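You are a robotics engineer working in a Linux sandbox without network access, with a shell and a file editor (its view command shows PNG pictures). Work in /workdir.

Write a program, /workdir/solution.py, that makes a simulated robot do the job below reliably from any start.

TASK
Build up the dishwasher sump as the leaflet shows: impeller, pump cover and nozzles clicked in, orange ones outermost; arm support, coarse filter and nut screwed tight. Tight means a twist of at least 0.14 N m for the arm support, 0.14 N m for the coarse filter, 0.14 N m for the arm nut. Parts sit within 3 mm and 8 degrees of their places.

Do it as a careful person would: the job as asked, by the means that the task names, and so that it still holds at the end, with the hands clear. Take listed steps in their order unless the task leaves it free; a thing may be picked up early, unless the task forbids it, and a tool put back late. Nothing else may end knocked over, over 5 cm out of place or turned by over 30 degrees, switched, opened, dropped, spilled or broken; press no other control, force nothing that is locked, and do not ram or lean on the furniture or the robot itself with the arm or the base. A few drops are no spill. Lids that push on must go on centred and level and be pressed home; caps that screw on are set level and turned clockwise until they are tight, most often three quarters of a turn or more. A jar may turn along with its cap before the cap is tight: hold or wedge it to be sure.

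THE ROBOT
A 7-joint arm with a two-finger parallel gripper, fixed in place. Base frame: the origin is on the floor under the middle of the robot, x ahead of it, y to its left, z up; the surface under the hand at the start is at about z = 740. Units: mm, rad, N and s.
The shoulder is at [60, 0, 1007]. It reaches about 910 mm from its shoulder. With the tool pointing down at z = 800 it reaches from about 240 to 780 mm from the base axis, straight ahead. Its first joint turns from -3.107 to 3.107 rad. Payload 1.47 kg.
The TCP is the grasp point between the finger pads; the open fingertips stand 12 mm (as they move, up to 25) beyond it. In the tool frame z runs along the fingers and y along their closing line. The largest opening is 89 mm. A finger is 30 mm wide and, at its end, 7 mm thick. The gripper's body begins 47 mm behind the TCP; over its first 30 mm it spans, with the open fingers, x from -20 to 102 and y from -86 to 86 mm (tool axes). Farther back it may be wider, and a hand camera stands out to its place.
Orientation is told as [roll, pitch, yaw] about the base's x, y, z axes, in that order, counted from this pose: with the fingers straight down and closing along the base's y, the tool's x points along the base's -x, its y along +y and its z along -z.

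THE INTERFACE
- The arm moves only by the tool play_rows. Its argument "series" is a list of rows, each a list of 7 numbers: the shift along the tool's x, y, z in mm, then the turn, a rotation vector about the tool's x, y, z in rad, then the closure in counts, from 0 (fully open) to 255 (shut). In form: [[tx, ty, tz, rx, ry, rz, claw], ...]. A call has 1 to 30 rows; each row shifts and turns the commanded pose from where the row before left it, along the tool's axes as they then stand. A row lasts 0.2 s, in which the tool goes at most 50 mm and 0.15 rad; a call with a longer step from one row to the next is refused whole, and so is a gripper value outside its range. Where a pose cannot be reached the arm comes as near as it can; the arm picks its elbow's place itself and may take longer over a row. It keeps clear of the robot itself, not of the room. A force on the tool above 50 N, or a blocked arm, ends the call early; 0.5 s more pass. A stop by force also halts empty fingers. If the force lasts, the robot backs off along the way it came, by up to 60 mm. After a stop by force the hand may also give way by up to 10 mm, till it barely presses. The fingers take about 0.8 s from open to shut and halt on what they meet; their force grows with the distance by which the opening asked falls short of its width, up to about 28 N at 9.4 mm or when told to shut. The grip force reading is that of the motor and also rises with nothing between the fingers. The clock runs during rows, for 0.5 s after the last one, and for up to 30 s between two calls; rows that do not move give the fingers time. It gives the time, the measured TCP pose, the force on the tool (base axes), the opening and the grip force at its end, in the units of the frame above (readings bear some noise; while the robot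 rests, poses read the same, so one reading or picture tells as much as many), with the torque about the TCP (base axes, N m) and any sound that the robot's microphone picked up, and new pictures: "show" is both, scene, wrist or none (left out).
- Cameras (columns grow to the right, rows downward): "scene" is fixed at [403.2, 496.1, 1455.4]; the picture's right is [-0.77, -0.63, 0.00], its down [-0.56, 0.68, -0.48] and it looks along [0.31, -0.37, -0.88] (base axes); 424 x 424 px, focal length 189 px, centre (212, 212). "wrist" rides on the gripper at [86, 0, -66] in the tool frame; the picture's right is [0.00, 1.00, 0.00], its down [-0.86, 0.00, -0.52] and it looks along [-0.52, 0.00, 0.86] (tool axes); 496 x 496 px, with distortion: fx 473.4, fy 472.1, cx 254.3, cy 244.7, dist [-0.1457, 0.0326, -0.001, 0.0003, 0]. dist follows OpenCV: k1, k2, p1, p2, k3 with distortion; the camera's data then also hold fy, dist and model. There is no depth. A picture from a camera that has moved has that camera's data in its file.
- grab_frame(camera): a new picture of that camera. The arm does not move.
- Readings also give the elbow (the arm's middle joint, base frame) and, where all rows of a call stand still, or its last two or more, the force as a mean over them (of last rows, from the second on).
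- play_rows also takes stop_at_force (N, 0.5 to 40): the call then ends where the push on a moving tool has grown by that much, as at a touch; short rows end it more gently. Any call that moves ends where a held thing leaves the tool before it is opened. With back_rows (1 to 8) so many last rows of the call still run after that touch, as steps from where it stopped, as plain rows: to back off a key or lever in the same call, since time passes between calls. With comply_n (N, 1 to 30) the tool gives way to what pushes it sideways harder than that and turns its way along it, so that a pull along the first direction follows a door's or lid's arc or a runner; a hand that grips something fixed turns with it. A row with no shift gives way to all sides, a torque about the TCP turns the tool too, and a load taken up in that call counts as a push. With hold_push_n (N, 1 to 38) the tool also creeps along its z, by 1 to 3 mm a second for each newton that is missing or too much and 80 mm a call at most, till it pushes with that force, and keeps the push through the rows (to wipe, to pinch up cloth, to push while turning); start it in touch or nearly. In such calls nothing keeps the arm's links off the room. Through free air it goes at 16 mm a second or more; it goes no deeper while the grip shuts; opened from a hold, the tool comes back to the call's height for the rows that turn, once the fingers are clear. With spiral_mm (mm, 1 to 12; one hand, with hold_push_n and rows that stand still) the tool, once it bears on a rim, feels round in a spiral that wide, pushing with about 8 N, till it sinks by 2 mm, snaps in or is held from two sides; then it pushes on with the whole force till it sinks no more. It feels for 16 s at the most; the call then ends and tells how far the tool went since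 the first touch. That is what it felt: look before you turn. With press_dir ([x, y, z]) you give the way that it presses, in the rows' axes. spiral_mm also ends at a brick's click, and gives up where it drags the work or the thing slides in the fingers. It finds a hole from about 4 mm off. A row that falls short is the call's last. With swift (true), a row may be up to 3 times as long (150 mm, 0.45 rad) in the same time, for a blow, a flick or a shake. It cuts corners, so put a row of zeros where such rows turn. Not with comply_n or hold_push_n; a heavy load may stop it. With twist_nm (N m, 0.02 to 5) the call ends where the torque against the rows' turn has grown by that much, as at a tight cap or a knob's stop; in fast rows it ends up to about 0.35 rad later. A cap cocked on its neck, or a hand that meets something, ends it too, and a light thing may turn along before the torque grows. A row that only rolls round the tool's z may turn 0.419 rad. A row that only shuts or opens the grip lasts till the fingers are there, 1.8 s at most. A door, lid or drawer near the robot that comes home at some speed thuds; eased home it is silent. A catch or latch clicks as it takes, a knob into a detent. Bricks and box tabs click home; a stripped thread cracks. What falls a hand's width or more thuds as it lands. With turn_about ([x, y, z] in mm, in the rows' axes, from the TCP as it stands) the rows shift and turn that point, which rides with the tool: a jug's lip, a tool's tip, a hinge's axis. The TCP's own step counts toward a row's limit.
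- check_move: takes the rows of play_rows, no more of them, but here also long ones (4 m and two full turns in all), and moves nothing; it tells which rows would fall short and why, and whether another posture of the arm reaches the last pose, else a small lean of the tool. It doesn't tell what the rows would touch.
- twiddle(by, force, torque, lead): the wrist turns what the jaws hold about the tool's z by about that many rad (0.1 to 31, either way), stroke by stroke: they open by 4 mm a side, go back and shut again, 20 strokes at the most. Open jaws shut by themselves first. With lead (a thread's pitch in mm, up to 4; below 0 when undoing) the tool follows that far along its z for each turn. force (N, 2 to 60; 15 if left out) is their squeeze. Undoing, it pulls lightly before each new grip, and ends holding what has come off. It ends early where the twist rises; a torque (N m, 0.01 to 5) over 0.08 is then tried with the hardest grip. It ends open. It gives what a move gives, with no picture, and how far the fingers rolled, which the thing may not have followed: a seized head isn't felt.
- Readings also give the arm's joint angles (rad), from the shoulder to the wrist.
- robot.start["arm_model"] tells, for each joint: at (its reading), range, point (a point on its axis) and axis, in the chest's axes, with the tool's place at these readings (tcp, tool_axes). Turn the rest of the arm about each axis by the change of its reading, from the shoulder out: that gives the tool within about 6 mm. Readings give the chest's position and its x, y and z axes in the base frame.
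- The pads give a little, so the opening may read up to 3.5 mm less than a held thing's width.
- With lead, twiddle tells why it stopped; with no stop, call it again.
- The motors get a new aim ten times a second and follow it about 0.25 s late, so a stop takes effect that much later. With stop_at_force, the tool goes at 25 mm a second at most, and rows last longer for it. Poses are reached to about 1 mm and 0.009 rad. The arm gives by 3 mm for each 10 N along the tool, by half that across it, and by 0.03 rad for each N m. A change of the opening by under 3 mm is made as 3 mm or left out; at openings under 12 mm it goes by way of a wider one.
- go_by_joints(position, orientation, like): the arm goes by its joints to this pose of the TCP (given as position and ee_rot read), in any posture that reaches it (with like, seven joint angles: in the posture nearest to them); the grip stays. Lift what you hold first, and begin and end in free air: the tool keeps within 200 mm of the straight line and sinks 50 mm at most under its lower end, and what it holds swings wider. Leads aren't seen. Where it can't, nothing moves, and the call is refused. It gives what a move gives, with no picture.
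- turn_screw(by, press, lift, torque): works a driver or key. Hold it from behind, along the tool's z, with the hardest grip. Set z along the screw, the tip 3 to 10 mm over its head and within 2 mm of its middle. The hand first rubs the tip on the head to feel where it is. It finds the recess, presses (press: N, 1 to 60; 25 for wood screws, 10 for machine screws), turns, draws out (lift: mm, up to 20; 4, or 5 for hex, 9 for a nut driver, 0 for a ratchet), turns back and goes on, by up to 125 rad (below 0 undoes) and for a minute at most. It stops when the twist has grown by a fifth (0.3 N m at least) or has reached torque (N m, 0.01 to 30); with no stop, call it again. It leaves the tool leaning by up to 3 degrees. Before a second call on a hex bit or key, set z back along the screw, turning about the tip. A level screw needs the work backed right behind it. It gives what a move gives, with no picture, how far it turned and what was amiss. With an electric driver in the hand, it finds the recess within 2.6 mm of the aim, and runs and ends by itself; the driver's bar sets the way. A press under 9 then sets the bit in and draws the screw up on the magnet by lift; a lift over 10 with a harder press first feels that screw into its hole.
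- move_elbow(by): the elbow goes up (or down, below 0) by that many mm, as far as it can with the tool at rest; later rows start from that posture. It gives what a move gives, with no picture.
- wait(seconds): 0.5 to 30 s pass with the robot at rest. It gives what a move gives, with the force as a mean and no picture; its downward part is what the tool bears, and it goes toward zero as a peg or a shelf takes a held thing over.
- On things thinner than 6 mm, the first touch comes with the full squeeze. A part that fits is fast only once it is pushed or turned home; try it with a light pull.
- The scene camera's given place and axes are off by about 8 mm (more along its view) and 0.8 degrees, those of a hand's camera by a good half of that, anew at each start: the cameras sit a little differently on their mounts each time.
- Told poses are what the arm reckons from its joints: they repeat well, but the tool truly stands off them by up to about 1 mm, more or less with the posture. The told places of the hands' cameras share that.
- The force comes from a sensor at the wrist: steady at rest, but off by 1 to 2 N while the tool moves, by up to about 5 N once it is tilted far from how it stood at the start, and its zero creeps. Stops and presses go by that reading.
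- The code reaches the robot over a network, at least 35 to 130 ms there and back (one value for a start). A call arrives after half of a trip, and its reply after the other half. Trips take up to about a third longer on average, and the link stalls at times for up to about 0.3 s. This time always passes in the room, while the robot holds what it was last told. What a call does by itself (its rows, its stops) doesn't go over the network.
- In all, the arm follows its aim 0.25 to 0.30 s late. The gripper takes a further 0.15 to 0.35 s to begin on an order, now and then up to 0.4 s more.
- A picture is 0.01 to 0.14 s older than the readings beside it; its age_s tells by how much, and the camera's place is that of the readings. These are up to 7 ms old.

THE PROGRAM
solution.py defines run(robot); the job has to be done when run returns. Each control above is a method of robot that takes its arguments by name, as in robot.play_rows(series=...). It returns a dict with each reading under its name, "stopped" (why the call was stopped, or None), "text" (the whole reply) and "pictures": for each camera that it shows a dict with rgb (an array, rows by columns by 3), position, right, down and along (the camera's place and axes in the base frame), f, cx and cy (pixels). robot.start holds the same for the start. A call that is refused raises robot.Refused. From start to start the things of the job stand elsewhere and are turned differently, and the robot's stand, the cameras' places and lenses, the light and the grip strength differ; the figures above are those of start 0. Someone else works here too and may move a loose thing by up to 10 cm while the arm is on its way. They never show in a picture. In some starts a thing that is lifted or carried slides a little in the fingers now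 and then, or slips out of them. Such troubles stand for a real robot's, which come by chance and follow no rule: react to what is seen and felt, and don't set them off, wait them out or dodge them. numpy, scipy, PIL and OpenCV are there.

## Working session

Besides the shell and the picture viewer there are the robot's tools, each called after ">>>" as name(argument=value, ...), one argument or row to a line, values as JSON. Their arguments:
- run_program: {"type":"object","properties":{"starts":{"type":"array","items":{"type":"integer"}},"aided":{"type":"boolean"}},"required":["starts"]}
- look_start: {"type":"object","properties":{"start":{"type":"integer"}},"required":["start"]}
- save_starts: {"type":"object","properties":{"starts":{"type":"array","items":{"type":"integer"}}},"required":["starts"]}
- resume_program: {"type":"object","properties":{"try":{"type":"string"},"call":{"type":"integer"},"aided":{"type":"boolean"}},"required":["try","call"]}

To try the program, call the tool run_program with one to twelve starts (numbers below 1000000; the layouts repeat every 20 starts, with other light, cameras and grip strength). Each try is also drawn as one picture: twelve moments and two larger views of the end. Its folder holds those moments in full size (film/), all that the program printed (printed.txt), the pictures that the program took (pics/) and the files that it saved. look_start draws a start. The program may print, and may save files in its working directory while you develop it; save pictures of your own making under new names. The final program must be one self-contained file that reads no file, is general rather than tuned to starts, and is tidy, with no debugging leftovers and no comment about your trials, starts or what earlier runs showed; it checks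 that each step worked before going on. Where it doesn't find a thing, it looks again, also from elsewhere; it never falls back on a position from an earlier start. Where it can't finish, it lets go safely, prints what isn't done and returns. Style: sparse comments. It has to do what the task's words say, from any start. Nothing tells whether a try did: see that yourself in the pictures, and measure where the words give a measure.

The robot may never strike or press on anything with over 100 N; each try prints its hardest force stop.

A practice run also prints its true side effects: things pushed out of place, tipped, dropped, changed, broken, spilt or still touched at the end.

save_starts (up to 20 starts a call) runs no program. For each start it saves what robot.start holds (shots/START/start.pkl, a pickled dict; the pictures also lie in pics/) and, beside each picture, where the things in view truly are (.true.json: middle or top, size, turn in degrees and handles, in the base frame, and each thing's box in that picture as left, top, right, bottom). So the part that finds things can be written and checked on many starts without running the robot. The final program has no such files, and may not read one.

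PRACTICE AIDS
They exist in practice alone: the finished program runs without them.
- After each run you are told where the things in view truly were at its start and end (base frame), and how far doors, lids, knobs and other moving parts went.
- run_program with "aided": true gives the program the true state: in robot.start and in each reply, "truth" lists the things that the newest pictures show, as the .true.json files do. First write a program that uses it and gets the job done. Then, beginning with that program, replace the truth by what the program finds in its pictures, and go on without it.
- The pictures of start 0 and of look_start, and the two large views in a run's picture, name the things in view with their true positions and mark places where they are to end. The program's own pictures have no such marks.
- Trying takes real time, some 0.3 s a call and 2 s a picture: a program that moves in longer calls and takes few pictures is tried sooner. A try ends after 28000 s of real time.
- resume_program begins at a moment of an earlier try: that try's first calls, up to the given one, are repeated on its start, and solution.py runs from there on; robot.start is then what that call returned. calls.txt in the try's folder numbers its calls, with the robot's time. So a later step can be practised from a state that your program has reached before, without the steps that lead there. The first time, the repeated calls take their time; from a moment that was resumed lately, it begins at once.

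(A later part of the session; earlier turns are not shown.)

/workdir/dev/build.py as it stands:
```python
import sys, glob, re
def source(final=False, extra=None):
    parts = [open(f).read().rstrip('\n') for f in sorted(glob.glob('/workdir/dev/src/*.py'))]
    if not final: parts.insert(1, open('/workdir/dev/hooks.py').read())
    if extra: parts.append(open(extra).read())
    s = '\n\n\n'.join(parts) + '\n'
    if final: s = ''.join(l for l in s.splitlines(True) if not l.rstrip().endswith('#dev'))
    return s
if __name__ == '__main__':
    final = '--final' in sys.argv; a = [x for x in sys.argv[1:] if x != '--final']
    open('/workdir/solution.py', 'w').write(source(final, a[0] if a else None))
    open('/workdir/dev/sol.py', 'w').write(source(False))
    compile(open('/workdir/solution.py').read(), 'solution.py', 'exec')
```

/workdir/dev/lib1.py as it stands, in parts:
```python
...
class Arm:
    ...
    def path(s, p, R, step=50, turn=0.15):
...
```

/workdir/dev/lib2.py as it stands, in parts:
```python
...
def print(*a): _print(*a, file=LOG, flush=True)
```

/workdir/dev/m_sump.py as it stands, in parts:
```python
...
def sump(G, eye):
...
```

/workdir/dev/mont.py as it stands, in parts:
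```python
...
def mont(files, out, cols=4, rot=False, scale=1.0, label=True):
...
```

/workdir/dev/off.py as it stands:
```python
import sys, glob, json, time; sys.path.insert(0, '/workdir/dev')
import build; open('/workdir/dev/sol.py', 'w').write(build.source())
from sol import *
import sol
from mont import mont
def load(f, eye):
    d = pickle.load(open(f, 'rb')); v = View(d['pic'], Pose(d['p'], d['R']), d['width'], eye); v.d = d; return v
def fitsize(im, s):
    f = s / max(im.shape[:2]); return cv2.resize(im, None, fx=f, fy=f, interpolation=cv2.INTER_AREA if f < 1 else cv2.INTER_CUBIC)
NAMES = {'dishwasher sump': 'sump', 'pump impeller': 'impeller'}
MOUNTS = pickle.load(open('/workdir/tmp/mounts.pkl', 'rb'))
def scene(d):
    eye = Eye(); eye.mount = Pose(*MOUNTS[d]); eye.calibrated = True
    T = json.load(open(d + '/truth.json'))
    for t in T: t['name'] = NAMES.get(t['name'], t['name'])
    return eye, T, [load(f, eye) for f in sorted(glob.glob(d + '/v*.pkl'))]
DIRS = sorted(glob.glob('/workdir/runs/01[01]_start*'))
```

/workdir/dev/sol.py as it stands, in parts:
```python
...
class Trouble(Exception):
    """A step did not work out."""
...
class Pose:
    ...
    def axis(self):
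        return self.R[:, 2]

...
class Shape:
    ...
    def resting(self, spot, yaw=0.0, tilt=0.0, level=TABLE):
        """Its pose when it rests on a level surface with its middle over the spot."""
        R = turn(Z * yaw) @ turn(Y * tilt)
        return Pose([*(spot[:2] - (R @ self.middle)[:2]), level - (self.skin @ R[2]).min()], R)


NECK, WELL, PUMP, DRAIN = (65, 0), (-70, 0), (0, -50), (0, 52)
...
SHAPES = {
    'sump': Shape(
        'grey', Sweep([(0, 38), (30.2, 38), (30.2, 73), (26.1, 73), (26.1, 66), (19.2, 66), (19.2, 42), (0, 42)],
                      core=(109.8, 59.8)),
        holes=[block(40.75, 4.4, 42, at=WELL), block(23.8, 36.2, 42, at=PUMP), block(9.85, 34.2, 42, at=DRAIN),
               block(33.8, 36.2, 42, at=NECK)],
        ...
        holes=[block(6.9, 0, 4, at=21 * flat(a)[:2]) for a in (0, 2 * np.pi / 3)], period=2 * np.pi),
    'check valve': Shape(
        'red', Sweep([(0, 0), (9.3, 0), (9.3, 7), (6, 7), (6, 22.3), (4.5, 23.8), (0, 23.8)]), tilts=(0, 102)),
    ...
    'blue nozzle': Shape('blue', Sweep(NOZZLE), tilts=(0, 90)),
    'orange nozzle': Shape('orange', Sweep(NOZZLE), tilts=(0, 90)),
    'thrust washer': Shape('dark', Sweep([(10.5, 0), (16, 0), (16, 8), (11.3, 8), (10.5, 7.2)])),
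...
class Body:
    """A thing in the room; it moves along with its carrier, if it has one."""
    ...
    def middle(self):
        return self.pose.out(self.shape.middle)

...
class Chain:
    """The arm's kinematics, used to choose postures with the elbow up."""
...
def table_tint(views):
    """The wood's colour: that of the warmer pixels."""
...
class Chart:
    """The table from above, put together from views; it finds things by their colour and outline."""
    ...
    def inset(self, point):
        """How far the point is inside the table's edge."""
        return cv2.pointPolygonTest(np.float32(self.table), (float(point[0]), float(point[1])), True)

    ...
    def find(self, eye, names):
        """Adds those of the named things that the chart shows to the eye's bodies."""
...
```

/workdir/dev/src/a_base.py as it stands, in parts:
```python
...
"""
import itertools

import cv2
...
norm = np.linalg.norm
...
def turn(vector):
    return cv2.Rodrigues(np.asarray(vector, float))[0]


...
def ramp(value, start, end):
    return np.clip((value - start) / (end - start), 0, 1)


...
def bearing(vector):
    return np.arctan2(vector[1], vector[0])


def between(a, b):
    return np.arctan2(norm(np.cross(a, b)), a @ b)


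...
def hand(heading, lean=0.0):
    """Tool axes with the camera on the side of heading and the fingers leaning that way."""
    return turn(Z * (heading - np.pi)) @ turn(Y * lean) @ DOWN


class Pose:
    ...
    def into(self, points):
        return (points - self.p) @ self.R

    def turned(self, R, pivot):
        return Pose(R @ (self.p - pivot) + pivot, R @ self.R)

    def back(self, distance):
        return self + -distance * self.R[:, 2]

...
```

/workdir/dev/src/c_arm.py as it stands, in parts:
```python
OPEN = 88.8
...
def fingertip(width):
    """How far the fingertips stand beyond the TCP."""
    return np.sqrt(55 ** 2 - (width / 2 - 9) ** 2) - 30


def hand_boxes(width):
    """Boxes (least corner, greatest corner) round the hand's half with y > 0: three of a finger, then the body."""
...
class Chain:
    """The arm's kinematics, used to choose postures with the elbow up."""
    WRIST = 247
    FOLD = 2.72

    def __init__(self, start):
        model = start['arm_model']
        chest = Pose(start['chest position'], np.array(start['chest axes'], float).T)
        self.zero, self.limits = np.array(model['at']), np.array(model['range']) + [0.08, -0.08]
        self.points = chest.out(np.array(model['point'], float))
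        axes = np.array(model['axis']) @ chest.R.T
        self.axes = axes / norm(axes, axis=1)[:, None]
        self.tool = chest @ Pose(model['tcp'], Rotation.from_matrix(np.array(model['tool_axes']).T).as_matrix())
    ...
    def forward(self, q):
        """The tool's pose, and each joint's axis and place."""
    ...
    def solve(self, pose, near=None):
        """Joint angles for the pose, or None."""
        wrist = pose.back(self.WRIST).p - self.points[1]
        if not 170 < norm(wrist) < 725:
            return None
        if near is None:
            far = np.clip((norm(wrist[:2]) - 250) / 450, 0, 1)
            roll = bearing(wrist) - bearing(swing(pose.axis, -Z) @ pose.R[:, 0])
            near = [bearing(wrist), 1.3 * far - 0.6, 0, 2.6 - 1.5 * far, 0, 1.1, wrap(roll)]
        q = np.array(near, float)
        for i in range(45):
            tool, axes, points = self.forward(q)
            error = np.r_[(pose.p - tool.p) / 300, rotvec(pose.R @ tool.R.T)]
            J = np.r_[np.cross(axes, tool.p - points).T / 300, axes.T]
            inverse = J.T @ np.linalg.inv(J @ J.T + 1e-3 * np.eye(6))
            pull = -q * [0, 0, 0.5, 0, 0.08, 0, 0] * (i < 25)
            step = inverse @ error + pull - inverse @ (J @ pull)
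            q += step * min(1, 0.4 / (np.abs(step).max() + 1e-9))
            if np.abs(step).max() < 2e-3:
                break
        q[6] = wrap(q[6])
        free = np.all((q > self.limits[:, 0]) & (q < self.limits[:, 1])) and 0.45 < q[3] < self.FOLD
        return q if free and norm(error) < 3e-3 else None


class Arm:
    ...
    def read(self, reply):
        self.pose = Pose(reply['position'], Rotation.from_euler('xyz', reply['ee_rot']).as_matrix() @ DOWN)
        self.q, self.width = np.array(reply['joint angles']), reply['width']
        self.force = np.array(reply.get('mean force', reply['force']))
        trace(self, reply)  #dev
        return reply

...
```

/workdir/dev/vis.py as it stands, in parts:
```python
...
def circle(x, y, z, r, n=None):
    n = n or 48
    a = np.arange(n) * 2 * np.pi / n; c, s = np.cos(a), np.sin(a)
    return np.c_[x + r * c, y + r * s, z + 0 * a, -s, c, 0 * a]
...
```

```bash
cd /workdir; ls runs/012_start7 runs/007_start1 shots/1 start0/pics; python3 - <<'E'
import json,pickle
s=pickle.load(open('shots/1/start.pkl','rb'))
print(s.keys())
print(s['text'][:3000])
print(s['arm_model'])
E
cat shots/1/*/*.true.json 2>/dev/null | head -c 5000; cat runs/012_start7/calls.txt | head
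```

```text
runs/007_start1:
arm_1.pkl
arm_2.pkl
arm_3.pkl
arm_4.pkl
arm_6.pkl
calls.txt
coarse_0.pkl
coarse_1.pkl
coarse_2.pkl
coarse_3.pkl
coarse_4.pkl
coarse_5.pkl
coarse_6.pkl
cover_1.pkl
cover_2.pkl
cover_3.pkl
cover_5.pkl
cover_6.pkl
film
film.png
fine_0.pkl
fine_1.pkl
fine_2.pkl
fine_3.pkl
fine_4.pkl
fine_5.pkl
handle_0.pkl
handle_1.pkl
handle_2.pkl
handle_3.pkl
handle_4.pkl
handle_5.pkl
handle_6.pkl
log.txt
nozzle_0.pkl
nozzle_1.pkl
nozzle_2.pkl
nozzle_3.pkl
nozzle_4.pkl
nozzle_5.pkl
nozzle_6.pkl
nut_0.pkl
nut_1.pkl
nut_2.pkl
nut_3.pkl
nut_4.pkl
nut_5.pkl
nut_6.pkl
pics
printed.txt
ring_0.pkl
ring_1.pkl
ring_2.pkl
ring_3.pkl
ring_4.pkl
ring_5.pkl
ring_6.pkl
screen_0.pkl
screen_1.pkl
screen_2.pkl
screen_3.pkl
screen_4.pkl
screen_5.pkl
screen_6.pkl
solution.py
support_0.pkl
support_1.pkl
support_2.pkl
support_3.pkl
support_4.pkl
support_5.pkl
support_6.pkl
washer_0.pkl
washer_1.pkl
washer_2.pkl
washer_3.pkl
washer_4.pkl
washer_5.pkl
washer_6.pkl

runs/012_start7:
calls.txt
film
film.png
log.txt
pics
printed.txt
solution.py

shots/1:
pics
start.pkl

start0/pics:
000_scene.json
000_scene.png
000_wrist.json
000_wrist.png
dict_keys(['stopped', 'text', 't', 'position', 'ee_rot', 'force', 'ft_torque', 'width', 'grasp_force', 'joint angles', 'elbow', 'chest position', 'chest axes', 'pictures', 'arm_model'])
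t: 0.0
position: [369.7, 279.2, 1107.8]
ee_rot: [0.0, 0.0, 0.0]
force: [0.0, 0.0, 0.0]
ft_torque: [0.0, 0.0, 0.0]
width: 88.7
grasp_force: 0.0
joint angles: [0.693, -0.201, 0.035, 1.85, 0.007, 1.491, -2.414]
elbow: [53.0, -3.1, 1305.2]
chest position: [-0.0, 0.0, 1007.0]
chest axes: [[1.0, 0.0, 0.0], [0.0, 1.0, 0.0], [0.0, 0.0, 1.0]]
{'at': [0.6929, -0.20089, 0.03526, 1.85092, 0.00733, 1.49034, -2.41414], 'range': [[-3.05433, 3.05433], [-2.02458, 2.05949], [-3.05433, 3.05433], [-0.05236, 3.15905], [-3.05433, 3.05433], [-1.65806, 3.10669], [-3.05433, 3.05433]], 'point': [[60.0, 0.0, 0.0], [60.0, 0.0, 0.0], [15.0, -37.3, 287.1], [53.4, -3.1, 297.6], [312.8, 228.3, 347.7], [312.8, 228.3, 347.7], [369.6, 278.9, 250.8]], 'axis': [[0.0, 0.0, 1.0], [-0.6387, 0.7694, 0.0], [-0.1535, -0.1274, 0.9799], [-0.6649, 0.7469, -0.007], [0.7449, 0.6625, -0.0793], [-0.6645, 0.7473, 0.0002], [0.0007, 0.0009, -1.0]], 'slides': [False, False, False, False, False, False, False], 'tcp': [369.7, 279.0, 101.0], 'tool_axes': [[-1.0, 0.0007, -0.0007], [0.0007, 1.0, 0.0009], [0.0007, 0.0009, -1.0]]}
{"time_s": 0.0, "things": [{"name": "dishwasher sump", "centre": [517.0, 29.0, 776.0], "size": [280.0, 180.0, 73.0], "yaw": -93.0, "tilt": 0, "foot_top_z": [740.0, 813.0], "box": [203, 174, 246, 211]}, {"name": "diverter disc", "centre": [379.0, -210.0, 748.0], "size": [65.0, 65.0, 16.0], "yaw": 97.0, "tilt": 0, "foot_top_z": [740.0, 756.0], "box": [219, 224, 231, 234]}, {"name": "filter screen", "centre": [522.0, 352.0, 748.0], "size": [270.0, 170.0, 17.0], "yaw": -98.0, "tilt": 0, "foot_top_z": [740.0, 757.0], "box": [188, 163, 216, 184]}, {"name": "fine filter", "centre": [648.0, -330.0, 783.0], "size": [80.0, 80.0, 86.0], "yaw": -164.0, "tilt": 0, "foot_top_z": [740.0, 826.0], "box": [269, 209, 289,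 230]}, {"name": "bearing ring", "centre": [365.0, 439.0, 745.0], "size": [36.0, 36.0, 10.0], "yaw": -88.0, "tilt": 0, "foot_top_z": [740.0, 750.0]}, {"name": "spray arm", "centre": [295.0, -2.0, 750.0], "size": [312.0, 48.0, 20.0], "yaw": -90.0, "tilt": 0, "foot_top_z": [740.0, 760.0], "box": [184, 194, 209, 229]}, {"name": "thrust washer", "centre": [293.0, 442.0, 744.0], "size": [32.0, 32.0, 8.0], "yaw": -19.0, "tilt": 0, "foot_top_z": [740.0, 748.0]}, {"name": "pump impeller", "centre": [424.0, -302.0, 749.0], "size": [39.0, 39.0, 18.0], "yaw": 1.0, "tilt": 0, "foot_top_z": [740.0, 758.0], "box": [238, 234, 245, 241]}, {"name": "pump cover", "centre": [273.0, -213.0, 752.0], "size": [47.0, 47.0, 25.0], "yaw": -23.0, "tilt": 0, "foot_top_z": [740.0, 765.0], "box": [204, 231, 213, 241]}, {"name": "arm support", "centre": [520.0, -229.0, 765.0], "size": [84.0, 84.0, 113.0], "yaw": 73.0, "tilt": 111, "foot_top_z": [706.0, 824.0], "box": [244, 214, 260, 230]}, {"name": "coarse filter", "centre": [429.0, -405.0, 774.0], "size": [82.0, 82.0, 101.0], "yaw": -130.0, "tilt": 78, "foot_top_z": [713.0, 835.0], "box": [244, 238, 268, 258]}, {"name": "blue nozzle", "centre": [361.0, 180.0, 749.0], "size": [17.0, 17.0, 19.0], "yaw": 179.0, "tilt": 0, "foot_top_z": [740.0, 759.0]}, {"name": "blue nozzle", "centre": [401.0, 533.0, 749.0], "size": [17.0, 17.0, 19.0], "yaw": -76.0, "tilt": 0, "foot_top_z": [740.0, 759.0]}, {"name": "nozzle holder", "centre": [348.0, 315.0, 745.0], "size": [130.0, 85.0, 10.0], "yaw": -90.0, "tilt": 0, "foot_top_z": [740.0, 750.0], "box": [175, 175, 192, 188]}]}{"time_s": 0.0, "things": [{"name": "dishwasher sump", "centre": [517.0, 29.0, 776.0], "size": [280.0, 180.0, 73.0], "yaw": -93.0, "tilt": 0, "foot_top_z": [740.0, 813.0], "box": [-11, 149, 146, 335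]}, {"name": "diverter disc", "centre": [379.0, -210.0, 748.0], "size": [65.0, 65.0, 16.0], "yaw": 97.0, "tilt": 0, "foot_top_z": [740.0, 756.0]}, {"name": "filter screen", "centre": [522.0, 352.0, 748.0], "size": [270.0, 170.0, 17.0], "yaw": -98.0, "tilt": 0, "foot_top_z": [740.0, 757.0], "box": [190, 131, 466, 300]}, {"name": "fine filter", "centre": [648.0, -330.0, 783.0], "size": [80.0, 80.0, 86.0], "yaw": -164.0, "tilt": 0, "foot_top_z": [740.0, 826.0]}, {"name": "bearing ring", "centre": [365.0, 439.0, 745.0], "size": [36.0, 36.0, 10.0], "yaw": -88.0, "tilt": 0, "foot_top_z": [740.0, 750.0], "box": [408, 50, 452, 93]}, {"name": "spray arm", "centre": [295.0, -2.0, 750.0], "size": [312.0, 48.0, 20.0], "yaw": -90.0, "tilt": 0, "foot_top_z": [740.0, 760.0], "box": [-4, -18, 105, 21]}, {"name": "thrust washer", "centre": [293.0, 442.0, 744.0], "size": [32.0, 32.0, 8.0], "yaw": -19.0, "tilt": 0, "foot_top_z": [740.0, 748.0], "box": [426, -17, 467, 7]}, {"name": "pump impeller", "centre": [424.0, -302.0, 749.0], "size": [39.0, 39.0, 18.0], "yaw": 1.0, "tilt": 0, "foot_top_z": [740.0, 758.0]}, {"name": "pump cover", "centre": [273.0, -213.0, 752.0], "size": [47.0, 47.0, 25.0], "yaw": -23.0, "tilt": 0, "foot_top_z": [740.0, 765.0]}, {"name": "arm support", "centre": [520.0, -229.0, 765.0], "size": [84.0, 84.0, 113.0], "yaw": 73.0, "tilt": 111, "foot_top_z": [706.0, 824.0]}, {"name": "coarse filter", "centre": [429.0, -405.0, 774.0], "size": [82.0, 82.0, 101.0], "yaw": -130.0, "tilt": 78, "foot_top_z": [713.0, 835.0]}, {"name": "blue nozzle", "centre": [361.0, 180.0, 749.0], "size": [17.0, 17.0, 19.0], "yaw": 179.0, "tilt": 0, "foot_top_z": [740.0, 759.0], "box": [127, 57, 150, 79]}, {"name": "blue nozzle", "centre": [401.0, 533.0, 749.0], "size": [17.0, 17.0, 19.0], "yaw":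 -76.0, "tilt": 0, "foot_top_z": [740.0, 759.0], "box": [510, 106, 519, 124]}, {"name": "nozzle holder", "centre": [348.0, 315.0, 745.0], "size": [130.0, 85.0, 10.0], "yaw": -90.0, "tilt": 0, "foot_top_z": [740.0, 750.0], "box": [215, -4, 376, 99]}]}1 1.2 s play_rows
2 4.3 s go_by_joints
3 5.2 s go_by_joints
4 7.8 s go_by_joints
5 10.3 s go_by_joints
6 12.8 s go_by_joints
7 15.3 s go_by_joints
8 17.9 s go_by_joints
9 20.4 s go_by_joints
10 23.0 s go_by_joints
```

View /workdir/start0/pics/000_scene.png

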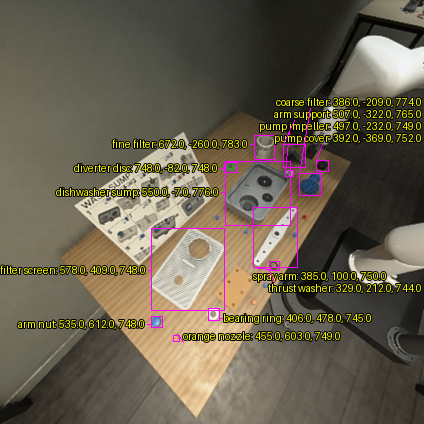

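```bash
cd /workdir; cat dev/mont.py; python3 - <<'E'
import sys; sys.path.insert(0,'dev')
from off import *
ims=[]
for n in ('support_1','support_3','coarse_1','coarse_3','fine_1','handle_2','arm_2','cover_2','nozzle_2'):
    d=pickle.load(open(f'runs/007_start1/{n}.pkl','rb')); im=d['pic']['rgb'][...,::-1]; ims.append(fitsize((255*(im/255.)**.7).astype(np.uint8),400))
cv2.imwrite('tmp/m.png',np.vstack([np.hstack(ims[i:i+3]) for i in (0,3,6)]))
E
ls runs/006_start1
```

```text
import sys, cv2, numpy as np, glob
def mont(files, out, cols=4, rot=False, scale=1.0, label=True):
    ims=[]
    for f in files:
        im=cv2.imread(f) if isinstance(f,str) else f
        if rot: im=cv2.rotate(im,cv2.ROTATE_180)
        if scale!=1: im=cv2.resize(im,None,fx=scale,fy=scale,interpolation=cv2.INTER_CUBIC if scale>1 else cv2.INTER_AREA)
        if label and isinstance(f,str): cv2.putText(im,f.split('/')[-1][:-4],(3,14),0,0.45,(0,255,255),1)
        ims.append(im)
    h=max(i.shape[0] for i in ims); w=max(i.shape[1] for i in ims)
    ims=[cv2.copyMakeBorder(i,0,h-i.shape[0],0,w-i.shape[1],0) for i in ims]
    cols=min(cols,len(ims))
    while len(ims)%cols: ims.append(ims[0]*0)
    cv2.imwrite(out,np.vstack([np.hstack(ims[i:i+cols]) for i in range(0,len(ims),cols)]))
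if __name__=='__main__':
    mont(sys.argv[4:],sys.argv[1],int(sys.argv[2]),scale=float(sys.argv[3]))
arm_0.pkl
arm_1.pkl
arm_2.pkl
arm_3.pkl
arm_4.pkl
arm_5.pkl
arm_6.pkl
calls.txt
coarse_0.pkl
coarse_1.pkl
coarse_2.pkl
coarse_3.pkl
coarse_4.pkl
coarse_5.pkl
coarse_6.pkl
cover_0.pkl
cover_1.pkl
cover_2.pkl
cover_3.pkl
cover_4.pkl
cover_5.pkl
cover_6.pkl
disc_0.pkl
disc_1.pkl
disc_2.pkl
disc_3.pkl
disc_4.pkl
disc_5.pkl
disc_6.pkl
film
film.png
fine_0.pkl
fine_1.pkl
fine_2.pkl
fine_3.pkl
fine_4.pkl
fine_5.pkl
fine_6.pkl
handle_0.pkl
handle_1.pkl
handle_2.pkl
handle_3.pkl
handle_4.pkl
handle_5.pkl
handle_6.pkl
imp_0.pkl
imp_1.pkl
imp_2.pkl
imp_3.pkl
imp_4.pkl
imp_5.pkl
imp_6.pkl
log.txt
nozzle_0.pkl
nozzle_1.pkl
nozzle_2.pkl
nozzle_3.pkl
nozzle_4.pkl
nozzle_5.pkl
nozzle_6.pkl
nut_0.pkl
nut_1.pkl
nut_2.pkl
nut_3.pkl
nut_4.pkl
nut_5.pkl
nut_6.pkl
pics
printed.txt
pump_0.pkl
pump_1.pkl
pump_2.pkl
pump_3.pkl
pump_4.pkl
pump_5.pkl
pump_6.pkl
ring_0.pkl
ring_1.pkl
ring_2.pkl
ring_3.pkl
ring_4.pkl
ring_5.pkl
ring_6.pkl
screen_0.pkl
screen_1.pkl
screen_2.pkl
screen_3.pkl
screen_4.pkl
screen_5.pkl
screen_6.pkl
solution.py
sump_0.pkl
sump_1.pkl
sump_2.pkl
sump_3.pkl
sump_4.pkl
sump_5.pkl
sump_6.pkl
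support_0.pkl
support_1.pkl
support_2.pkl
support_3.pkl
support_4.pkl
support_5.pkl
support_6.pkl
valve_0.pkl
valve_1.pkl
valve_2.pkl
valve_3.pkl
valve_4.pkl
valve_5.pkl
valve_6.pkl
vhole_0.pkl
vhole_1.pkl
vhole_2.pkl
vhole_3.pkl
vhole_4.pkl
vhole_5.pkl
vhole_6.pkl
washer_0.pkl
washer_1.pkl
washer_2.pkl
washer_3.pkl
washer_4.pkl
washer_5.pkl
washer_6.pkl
wellA_0.pkl
wellA_1.pkl
wellA_2.pkl
wellA_3.pkl
wellA_4.pkl
wellA_5.pkl
wellA_6.pkl
wellB_0.pkl
wellB_1.pkl
wellB_2.pkl
wellB_3.pkl
wellB_4.pkl
wellB_5.pkl
wellB_6.pkl
```

View /workdir/tmp/m.png

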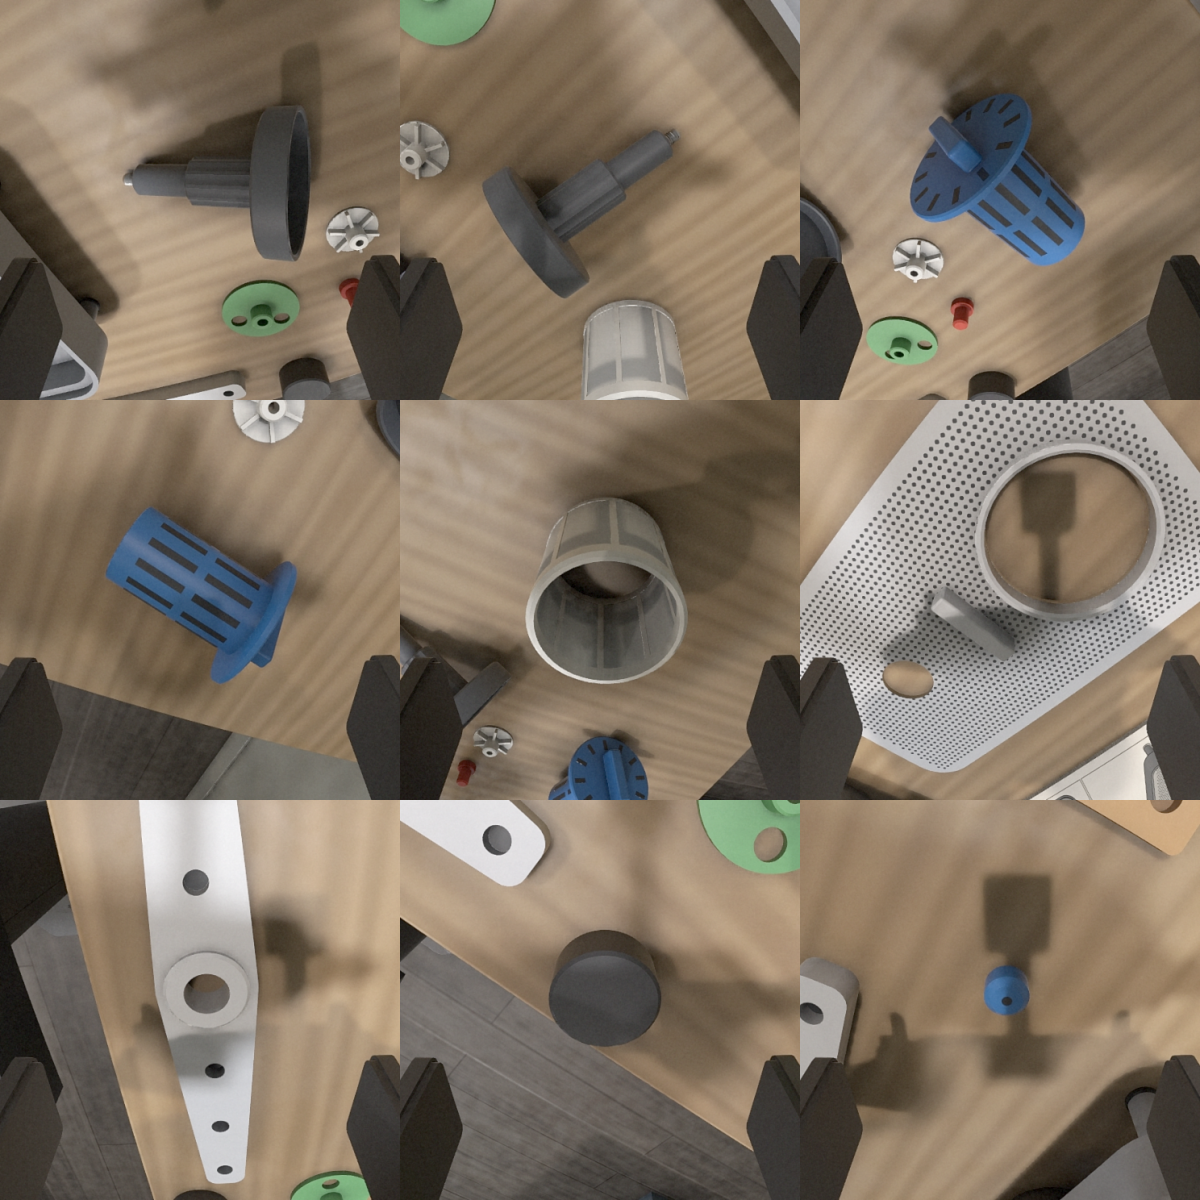

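```bash
cd /workdir; python3 - <<'E'
import re
p='dev/src/c_arm.py'; s=open(p).read()
s=s.replace('''    WRIST = 247
    FOLD = 2.72
''','''    WRIST = 247
''')
s=s.replace("if not 170 < norm(wrist) < 725:","if not 150 < norm(wrist) < 735:")
s=s.replace('''        free = np.all((q > self.limits[:, 0]) & (q < self.limits[:, 1])) and 0.45 < q[3] < self.FOLD
        return q if free and norm(error) < 3e-3 else None
''','''        within = np.all((q > self.limits[:, 0]) & (q < self.limits[:, 1])) and 0.45 < q[3] < 3.04
        clear_of_pole = q[0] > -0.15 or q[1] > -0.68
        return q if within and clear_of_pole and norm(error) < 3e-3 else None
''')
open(p,'w').write(s)
p='dev/src/a_base.py'; s=open(p).read()
s=s.replace("import itertools\n","import functools\nimport itertools\nfrom typing import NamedTuple\n")
open(p,'w').write(s)
E
cat > dev/src/f_plan.py <<'E'
MARGINS = np.array([0, 0.5, 1, 1, 2, 4, 5])
ROOMY = 25.0


def hand_gap(points, width):
    """How far points, in tool axes, keep from the hand."""
    low, high = hand_boxes(width).transpose(1, 0, 2)
    points = np.c_[points[:, 0], np.abs(points[:, 1]), points[:, 2]]
    points = points[np.all((points > low.min(0) - ROOMY) & (points < high.max(0) + ROOMY), axis=1), None]
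    outside = np.maximum(np.maximum(low - points, points - high), 0)
    return (np.sqrt((outside ** 2).sum(2)) - MARGINS).min(initial=ROOMY)


def hand_height(tool, width):
    """The height of the hand's lowest corner."""
    up = tool.R[2] * [1, -np.sign(tool.R[2, 1]), 1]
    return tool.p[2] + ((hand_boxes(width) * up).min(1).sum(1) - 2 * MARGINS).min()


class Space:
    """The room that some things and the table leave for the robot and its load."""

    def __init__(self, bodies, chain, level):
        self.points = np.vstack([body.skin() for body in bodies] + [chain.base])
        self.tree, self.chain, self.level = cKDTree(self.points), chain, level

    def round_hand(self, tool, width):
        return hand_gap(tool.into(self.points), width)

    def round_points(self, points, radii=0.0):
        distances = self.tree.query(points, distance_upper_bound=np.max(radii) + ROOMY)[0]
        return min(ROOMY, (distances - radii).min())

    def round_links(self, q):
        tool, _, joints = self.chain.forward(q)
        centres = np.vstack([[tool.back(d).p for d in (190, 230, 270)], np.linspace(joints[5], joints[3], 6)])
        radii = np.r_[np.full(3, 55), np.full(6, 80)]
        return min(self.round_points(centres, radii), (centres[:, 2] - radii).min() - self.level)

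    def round_robot(self, q, width, load):
        tool = self.chain.forward(q)[0]
        room = min(self.round_hand(tool, width), self.round_links(q), hand_height(tool, width) - self.level)
        if load is None:
            return room
        points = tool.out(load)
        return min(room, self.round_points(points), points[:, 2].min() - self.level)

    def passable(self, start, end, width, load):
        """Whether the joints can go straight from one posture to the other."""
        postures = np.linspace(start, end, int(norm((end - start) * [3, 3, 2, 3, 1, 1.5, 0.8]) / 0.13) + 3)
        need = min(18, *(self.round_robot(q, width, load) - 2 for q in (start, end)))
        path = np.array([self.chain.forward(q)[0].p for q in postures])
        direct = norm(path - np.linspace(path[0], path[-1], len(path)), axis=1).max() < 170
        return (direct and path[:, 2].min() > path[[0, -1], 2].min() - 35
                and all(self.round_robot(q, width, load) > need for q in postures[1:-1]))


class Hold(NamedTuple):
    """Where a part can be pinched: its width, between which heights and, unless it is round, across which bearing."""
    width: float
    low: float
    high: float
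    across: float = None

    @property
    def opening(self):
        return min(self.width + 14, OPEN)


HOLDS = {
    'diverter disc': [Hold(18, 5, 15)],
    'check valve': [Hold(12, 8.5, 22)],
    'impeller': [Hold(14, 9, 17)],
    'pump cover': [Hold(46.8, 7.5, 23)],
    'arm support': [Hold(30, 22, 62), Hold(20, 64, 100)],
    'filter screen': [Hold(10, 4.5, 17, 0), Hold(52, 4.5, 17, np.pi / 2)],
    'fine filter': [Hold(80, 77, 86)],
    'coarse filter': [Hold(11, 87.5, 101, np.pi / 2), Hold(48, 5, 80)],
    'bearing ring': [Hold(36, 2, 10)],
    'spray arm': [Hold(48, 2, 16, np.pi / 2)],
    'blue nozzle': [Hold(17, 8.5, 16)],
    'orange nozzle': [Hold(17, 8.5, 16)],
    'thrust washer': [Hold(32, 1.8, 8)],
    'arm nut': [Hold(31, 2, 12.3)],
}


class Grasp(NamedTuple):
    cost: float
    hold: Hold
    lean: float
    tool: Pose


@functools.cache
def pad_places(name, hold, lean):
    """Tool poses on the part, with the camera toward its x, at which the pads bear well; the best come first."""
    R, tip, shape = hand(0, lean), fingertip(hold.width), SHAPES[name]
    skin = shape.skin @ turn(Z * (0 if hold.across is None else hold.across + np.pi / 2))
    line = np.linspace(Z * hold.low, Z * hold.high, 40)
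    heights = np.arange(hold.low - 12 * bool(lean), hold.high, max(2, (hold.high - hold.low) / 10))
    places = []
    for height, aside in itertools.product(heights, np.arange(-12, 13, 3) if lean else [0]):
        tool = Pose([aside, 0, height], R).back(tip)
        x, _, z = tool.into(line).T
        touching = (np.abs(x) < 13) & (z <= tip - 1.5 * bool(lean)) & (z > tip - 28)
        length = touching.mean() * (hold.high - hold.low)
        if length > 4.5:
            cost = 8 / min(length, 22) + abs(x[touching].mean()) / 40 + abs(height - shape.height / 2) / 200
            places.append((cost, tool))
    return [(cost, tool) for cost, tool in sorted(places, key=lambda place: place[0])
            if hand_gap(tool.into(skin), hold.width + 2) > 0.7 and hand_gap(tool.into(skin), hold.opening) > 1.2]


class Planner:
    """Chooses grasps on a body, and places for it on the table."""

    def __init__(self, body, space, chart):
        self.body, self.space, self.chart, self.chain = body, space, chart, space.chain

    def access(self, tool, width):
        """The cost of coming to this pose along the tool's axis, and the posture there; None if it is barred."""
        room = min(self.space.round_hand(tool.back(d), width) for d in (0, 22, 45))
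        q = self.chain.solve(tool) if room > 1.0 else None
        if q is None or self.space.round_links(q) < 0 or self.chain.solve(tool.back(45), q) is None:
            return None
        strain = ramp(abs(q[6]), 2.3, 2.9) + ramp(q[3], 0.9, 0.45) + ramp(q[3], 2.85, 3.05) + ramp(abs(q[4]), 1.5, 3)
        return 5 / min(room, 15) + between(tool.axis, -Z) ** 2 + strain + 0.04 * abs(q[6]), q

    def grasps(self, leans, pose=None, holds=None):
        """The grasps that can be reached, cheapest first."""
        pose, name, found = pose or self.body.pose, self.body.name, []
        for hold, lean in itertools.product(holds or HOLDS[name], leans):
            keyed = hold.across is not None
            for heading in hold.across + np.array([-0.5, 0.5]) * np.pi if keyed else np.radians(range(0, 360, 15)):
                frame = Pose(R=turn(Z * heading))
                if (pose.R @ frame.R @ hand(0, lean))[2, 2] > -0.35:
                    continue
                for cost, tool in pad_places(name, hold, lean):
                    if min(hand_height(pose @ frame @ tool, w) for w in (hold.width, hold.opening)) > self.space.level + 1.5:
                        access = self.access(pose @ frame @ tool, hold.opening)
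                        if access:
                            found.append(Grasp(cost + access[0] + 0.5 * HOLDS[name].index(hold), hold, lean, frame @ tool))
                        break
        return sorted(found, key=lambda grasp: grasp.cost)

    def best_place(self, grasp, poses, width, bias=0.0):
        """The cheapest of the poses for the body in this grasp, as (cost, pose), or None."""
        options = []
        for pose in poses:
            tool = pose @ grasp.tool
            access = hand_height(tool, grasp.hold.width) > self.space.level + 1.2 and self.access(tool, width)
            if access:
                options.append((access[0] + bias * access[1][6], pose))
        return min(options, key=lambda option: option[0], default=None)

    def spots(self):
        """Bare places within easy reach, roomy and near ones first."""
        low, high = self.chart.table.min(0), self.chart.table.max(0)
        grid = np.mgrid[low[0]:high[0]:20, low[1]:high[1]:20].reshape(2, -1).T
        reach = norm(grid - self.chain.base[:2], axis=1)
        room = np.minimum(cKDTree(self.space.points[:, :2]).query(grid)[0], [self.chart.inset(spot) - 15 for spot in grid])
        cost = (norm(grid - self.body.middle[:2], axis=1) / 400 + np.abs(reach - 490) / 200
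                - np.minimum(room, self.body.shape.radius + 55) / 25)
        chosen = []
        for i in np.argsort(cost):
            if 290 < reach[i] < 660 and room[i] > 30 and all(norm(grid[i] - spot) > 45 for spot in chosen):
                chosen.append(grid[i])
        return chosen[:14]

    def rests(self, spot, tilt):
        """Poses at the spot in which the body keeps clear of the rest."""
        shape, now = self.body.shape, self.body.pose
        if tilt is None:
            poses = [now.turned(turn(Z * yaw), self.body.middle) + np.r_[spot - self.body.middle[:2], 0]
                     for yaw in np.radians(range(0, 360, 20))]
        else:
            poses = [shape.resting(spot, yaw, tilt, self.space.level) for yaw in np.radians(range(0, 360, 20))]
        return [pose for pose in poses if self.space.round_points(pose.out(shape.skin[::3])) > 15
                and min(self.chart.inset(point) for point in pose.out(shape.skin[::len(shape.skin) // 30])) > 12]

    def transfer(self, grasps, tilt, suits=lambda pose: True):
        """A grasp and a pose on the table to bring the body to, upright (tilt 0) or as it rests (None)."""
        rests = [self.rests(spot, tilt) for spot in self.spots()]
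        plans, tried = [], set()
        for grasp in grasps:
            kind = grasp.hold, grasp.lean
            if kind in tried or len(plans) > 3:
                continue
            tried.add(kind)
            for rank, poses in enumerate(rests):
                place = self.best_place(grasp, poses, grasp.hold.opening)
                if place and suits(place[1]):
                    plans.append((grasp.cost + place[0] + 0.1 * rank, grasp, place[1]))
                    break
        return min(plans, key=lambda plan: plan[0], default=(None,))[1:]
E
cat > dev/t11.py <<'E'
# caches detected scenes for the planner tests
from off import *
out = {}
for d in DIRS:
    eye, T, V = scene(d); wood = table_tint(V); ch = Chart(V, wood, 740.)
    names = [n for n in SHAPES if 'nozzle' not in n or n == 'nozzle holder'] + ['blue nozzle'] * 4 + ['orange nozzle'] * 2
    ch.find(eye, names)
    k = int(d[-2:]) - 20
    out[k] = dict(bodies=[(b.name, b.pose.p, b.pose.R) for b in eye.bodies], table=ch.table)
pickle.dump(out, open('/workdir/tmp/layouts.pkl', 'wb'))
E
cd dev; time python3 t11.py
```

```text
real	4m59.297s
user	5m7.809s
sys	0m4.853s
```

```bash
cd /workdir; cat >> dev/src/f_plan.py <<'E'

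    def direct(self, seats, leans, pose=None, bias=0.0):
        """A grasp in which the body can go straight to one of its seats."""
        holds = HOLDS[self.body.name][:1] if leans == (0,) else None
        plans = []
        for grasp in self.grasps(leans, pose, holds)[:8]:
            place = self.best_place(grasp, seats, min(grasp.hold.width + 8, OPEN), bias)
            if place:
                plans.append((grasp.cost + place[0], grasp))
                if not self.body.shape.period:
                    break
        return min(plans, key=lambda plan: plan[0], default=(0, None))[1]

    def route(self, seats, may_lean):
        """The next grasp, and the pose on the table where the body first has to go, if any."""
        upright = self.body.pose.axis[2] > 0.98
        grasp = upright and (self.direct(seats, (0,)) or may_lean and self.direct(seats, SLIGHT_LEANS))
        if grasp:
            return grasp, None
        grasps = self.grasps((0, *SLIGHT_LEANS, *STEEP_LEANS))
        plan = self.transfer(grasps, 0, lambda pose: self.direct(seats, (0,), pose))
        plan = plan or self.transfer(grasps, None, lambda pose: self.grasps(STEEP_LEANS[2:8], pose))
        if not plan:
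            raise Trouble(f'there is no way to take the {self.body.name}')
        return plan
E
python3 - <<'E'
p='/workdir/dev/src/f_plan.py'; s=open(p).read()
s=s.replace("ROOMY = 25.0\n","ROOMY = 25.0\nSLIGHT_LEANS = tuple(np.radians([10, -10, 20, -20, 30, -30]))\nSTEEP_LEANS = tuple(np.radians([40, -40, 50, -50, 60, -60, 70, -70, 80, -80, 90, -90, 105, -105, 120, -120]))\n")
open(p,'w').write(s)
E
cat > dev/t12.py <<'E'
from off import *
L = pickle.load(open('/workdir/tmp/layouts.pkl', 'rb'))
SEATS = [('diverter disc', NECK, 36.2, 1), ('check valve', DRAIN, 34.2, 1), ('impeller', PUMP, 36.2, 0), ('pump cover', PUMP, 36.2, 0), ('arm support', NECK, 42, 0), ('filter screen', (0, 0), 66, 1), ('fine filter', WELL, 4.4, 1), ('coarse filter', WELL, 8, 0), ('bearing ring', NECK, 104.3, 1), ('spray arm', NECK, 114.3, 1)] + [('blue nozzle', (65 - r, 0), 123.3, 0) for r in (50, 95, 50, 95)] + [('orange nozzle', (65 - 140, 0), 123.3, 0)] * 2 + [('thrust washer', NECK, 134.3, 1), ('arm nut', NECK, 143, 0)]
class C(Chart):
    def __init__(s, table): s.table = table
for k in map(int, sys.argv[1:]):
    chain = Chain(pickle.load(open(f'/workdir/shots/{k}/start.pkl', 'rb')))
    bodies = [Body(n, Pose(p, R)) for n, p, R in L[k]['bodies']]; chart = C(L[k]['table']); sump = [b for b in bodies if b.name == 'sump'][0]; done = []; line = []
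    for name, at, z, lean in SEATS:
        body = [b for b in bodies if b.name == name and b not in done][0]; t0 = time.time()
        per = body.shape.period or np.pi / 12
        seats = [sump.pose @ Pose([*at, z], turn(Z * a)) for a in np.arange(0, 2 * np.pi - 0.01, per)]
        s = ''
        for i in range(4):
            pl = Planner(body, Space([b for b in bodies if b is not body], chain, 740.), chart)
            try: g, spot = pl.route(seats, lean)
            except Trouble as t: s += ' FAIL r=%.0f' % norm(body.middle[:2] - [60, 0]); break
            tool = body.pose @ g.tool
            if spot is not None or g.lean or g.cost > 3.2: s += ' [r%.0f w%.0f l%.0f t%.0f c%.1f%s]' % (norm(body.middle[:2] - [60, 0]), g.hold.width, np.degrees(g.lean), np.degrees(between(tool.axis, -Z)), g.cost, '' if spot is None else ' ->r%.0f tilt%.0f' % (norm(spot.p[:2] - [60, 0]), np.degrees(between(spot.axis, Z))))
            if spot is None: break
            body.pose = spot
        if s: line.append('%s%s %.0fs' % (name, s, time.time() - t0))
        body.pose = seats[0]; done.append(body)
        if 'nozzle' in name: bodies.remove(body)
    print(k, '; '.join(line), flush=True)
E
cd dev; (OMP_NUM_THREADS=1 python3 t12.py 0 1 2 3 4 > ../tmp/a.txt 2>&1 & OMP_NUM_THREADS=1 python3 t12.py 7 8 9 13 14 > ../tmp/b.txt 2>&1; wait); cat ../tmp/a.txt ../tmp/b.txt
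```

```text
Still running in the background as job /tmp/bash_jobs.1000/85223c67d6a2 (pid 2921).
```

```bash
cd /workdir; cat tmp/a.txt tmp/b.txt
```

```text
Traceback (most recent call last):
  File "/workdir/dev/t12.py", line 1, in <module>
    from off import *
  File "/workdir/dev/off.py", line 11, in <module>
    MOUNTS = pickle.load(open('/workdir/tmp/mounts.pkl', 'rb'))
             ^^^^^^
NameError: name 'pickle' is not defined. Did you forget to import 'pickle'?
7 diverter disc FAIL r=657 44s; check valve [r776 w12 l30 t30 c1.7] 2s; arm support FAIL r=833 2s; filter screen [r729 w52 l10 t10 c1.9] 1s; coarse filter [r641 w11 l50 t28 c1.9 ->r490 tilt0] 5s; spray arm [r438 w48 l0 t0 c3.2] 0s; thrust washer FAIL r=820 1s; arm nut [r754 w31 l20 t20 c1.9 ->r474 tilt0] 4s
```

```bash
cd /workdir; kill -- -$(cat /tmp/bash_jobs.1000/85223c67d6a2/pid); python3 - <<'E'
p='dev/off.py'; s=open(p).read()
s=s.replace("import build; open('/workdir/dev/sol.py', 'w').write(build.source())","import build, os; open('/workdir/dev/sol%d.tmp' % os.getpid(), 'w').write(build.source()); os.replace('/workdir/dev/sol%d.tmp' % os.getpid(), '/workdir/dev/sol.py')")
open(p,'w').write(s)
E
cat > dev/t13.py <<'E'
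from off import *
L = pickle.load(open('/workdir/tmp/layouts.pkl', 'rb')); ims = []
COL = dict(grey=(150,150,150), green=(0,200,0), red=(0,0,255), white=(255,255,255), dark=(90,60,90), blue=(255,100,0), orange=(0,140,255), tan=(100,170,210))
for k in map(int, sys.argv[1:]):
    im = np.zeros((480, 600, 3), np.uint8); f = lambda p: np.c_[330 - p[:, 1] * .4, 430 - p[:, 0] * .4].astype(np.int32)
    cv2.polylines(im, [f(L[k]['table'])], True, (60, 100, 140))
    for r in (250, 725): cv2.circle(im, tuple(f(np.array([[60, 0]]))[0]), int(r * .4), (70, 70, 70))
    for n, p, R in L[k]['bodies']:
        b = Body(n, Pose(p, R)); u = f(b.skin()); u = u[(u[:, 0] >= 0) & (u[:, 0] < 600) & (u[:, 1] >= 0) & (u[:, 1] < 480)]; im[u[:, 1], u[:, 0]] = COL[b.shape.colour]
    cv2.putText(im, str(k), (5, 20), 0, .7, (255, 255, 255)); ims.append(im)
mont(ims, '/workdir/tmp/m.png', 3)
E
cd dev; python3 t13.py 7 8 13 14 2 19
```

```text
(no output)
```

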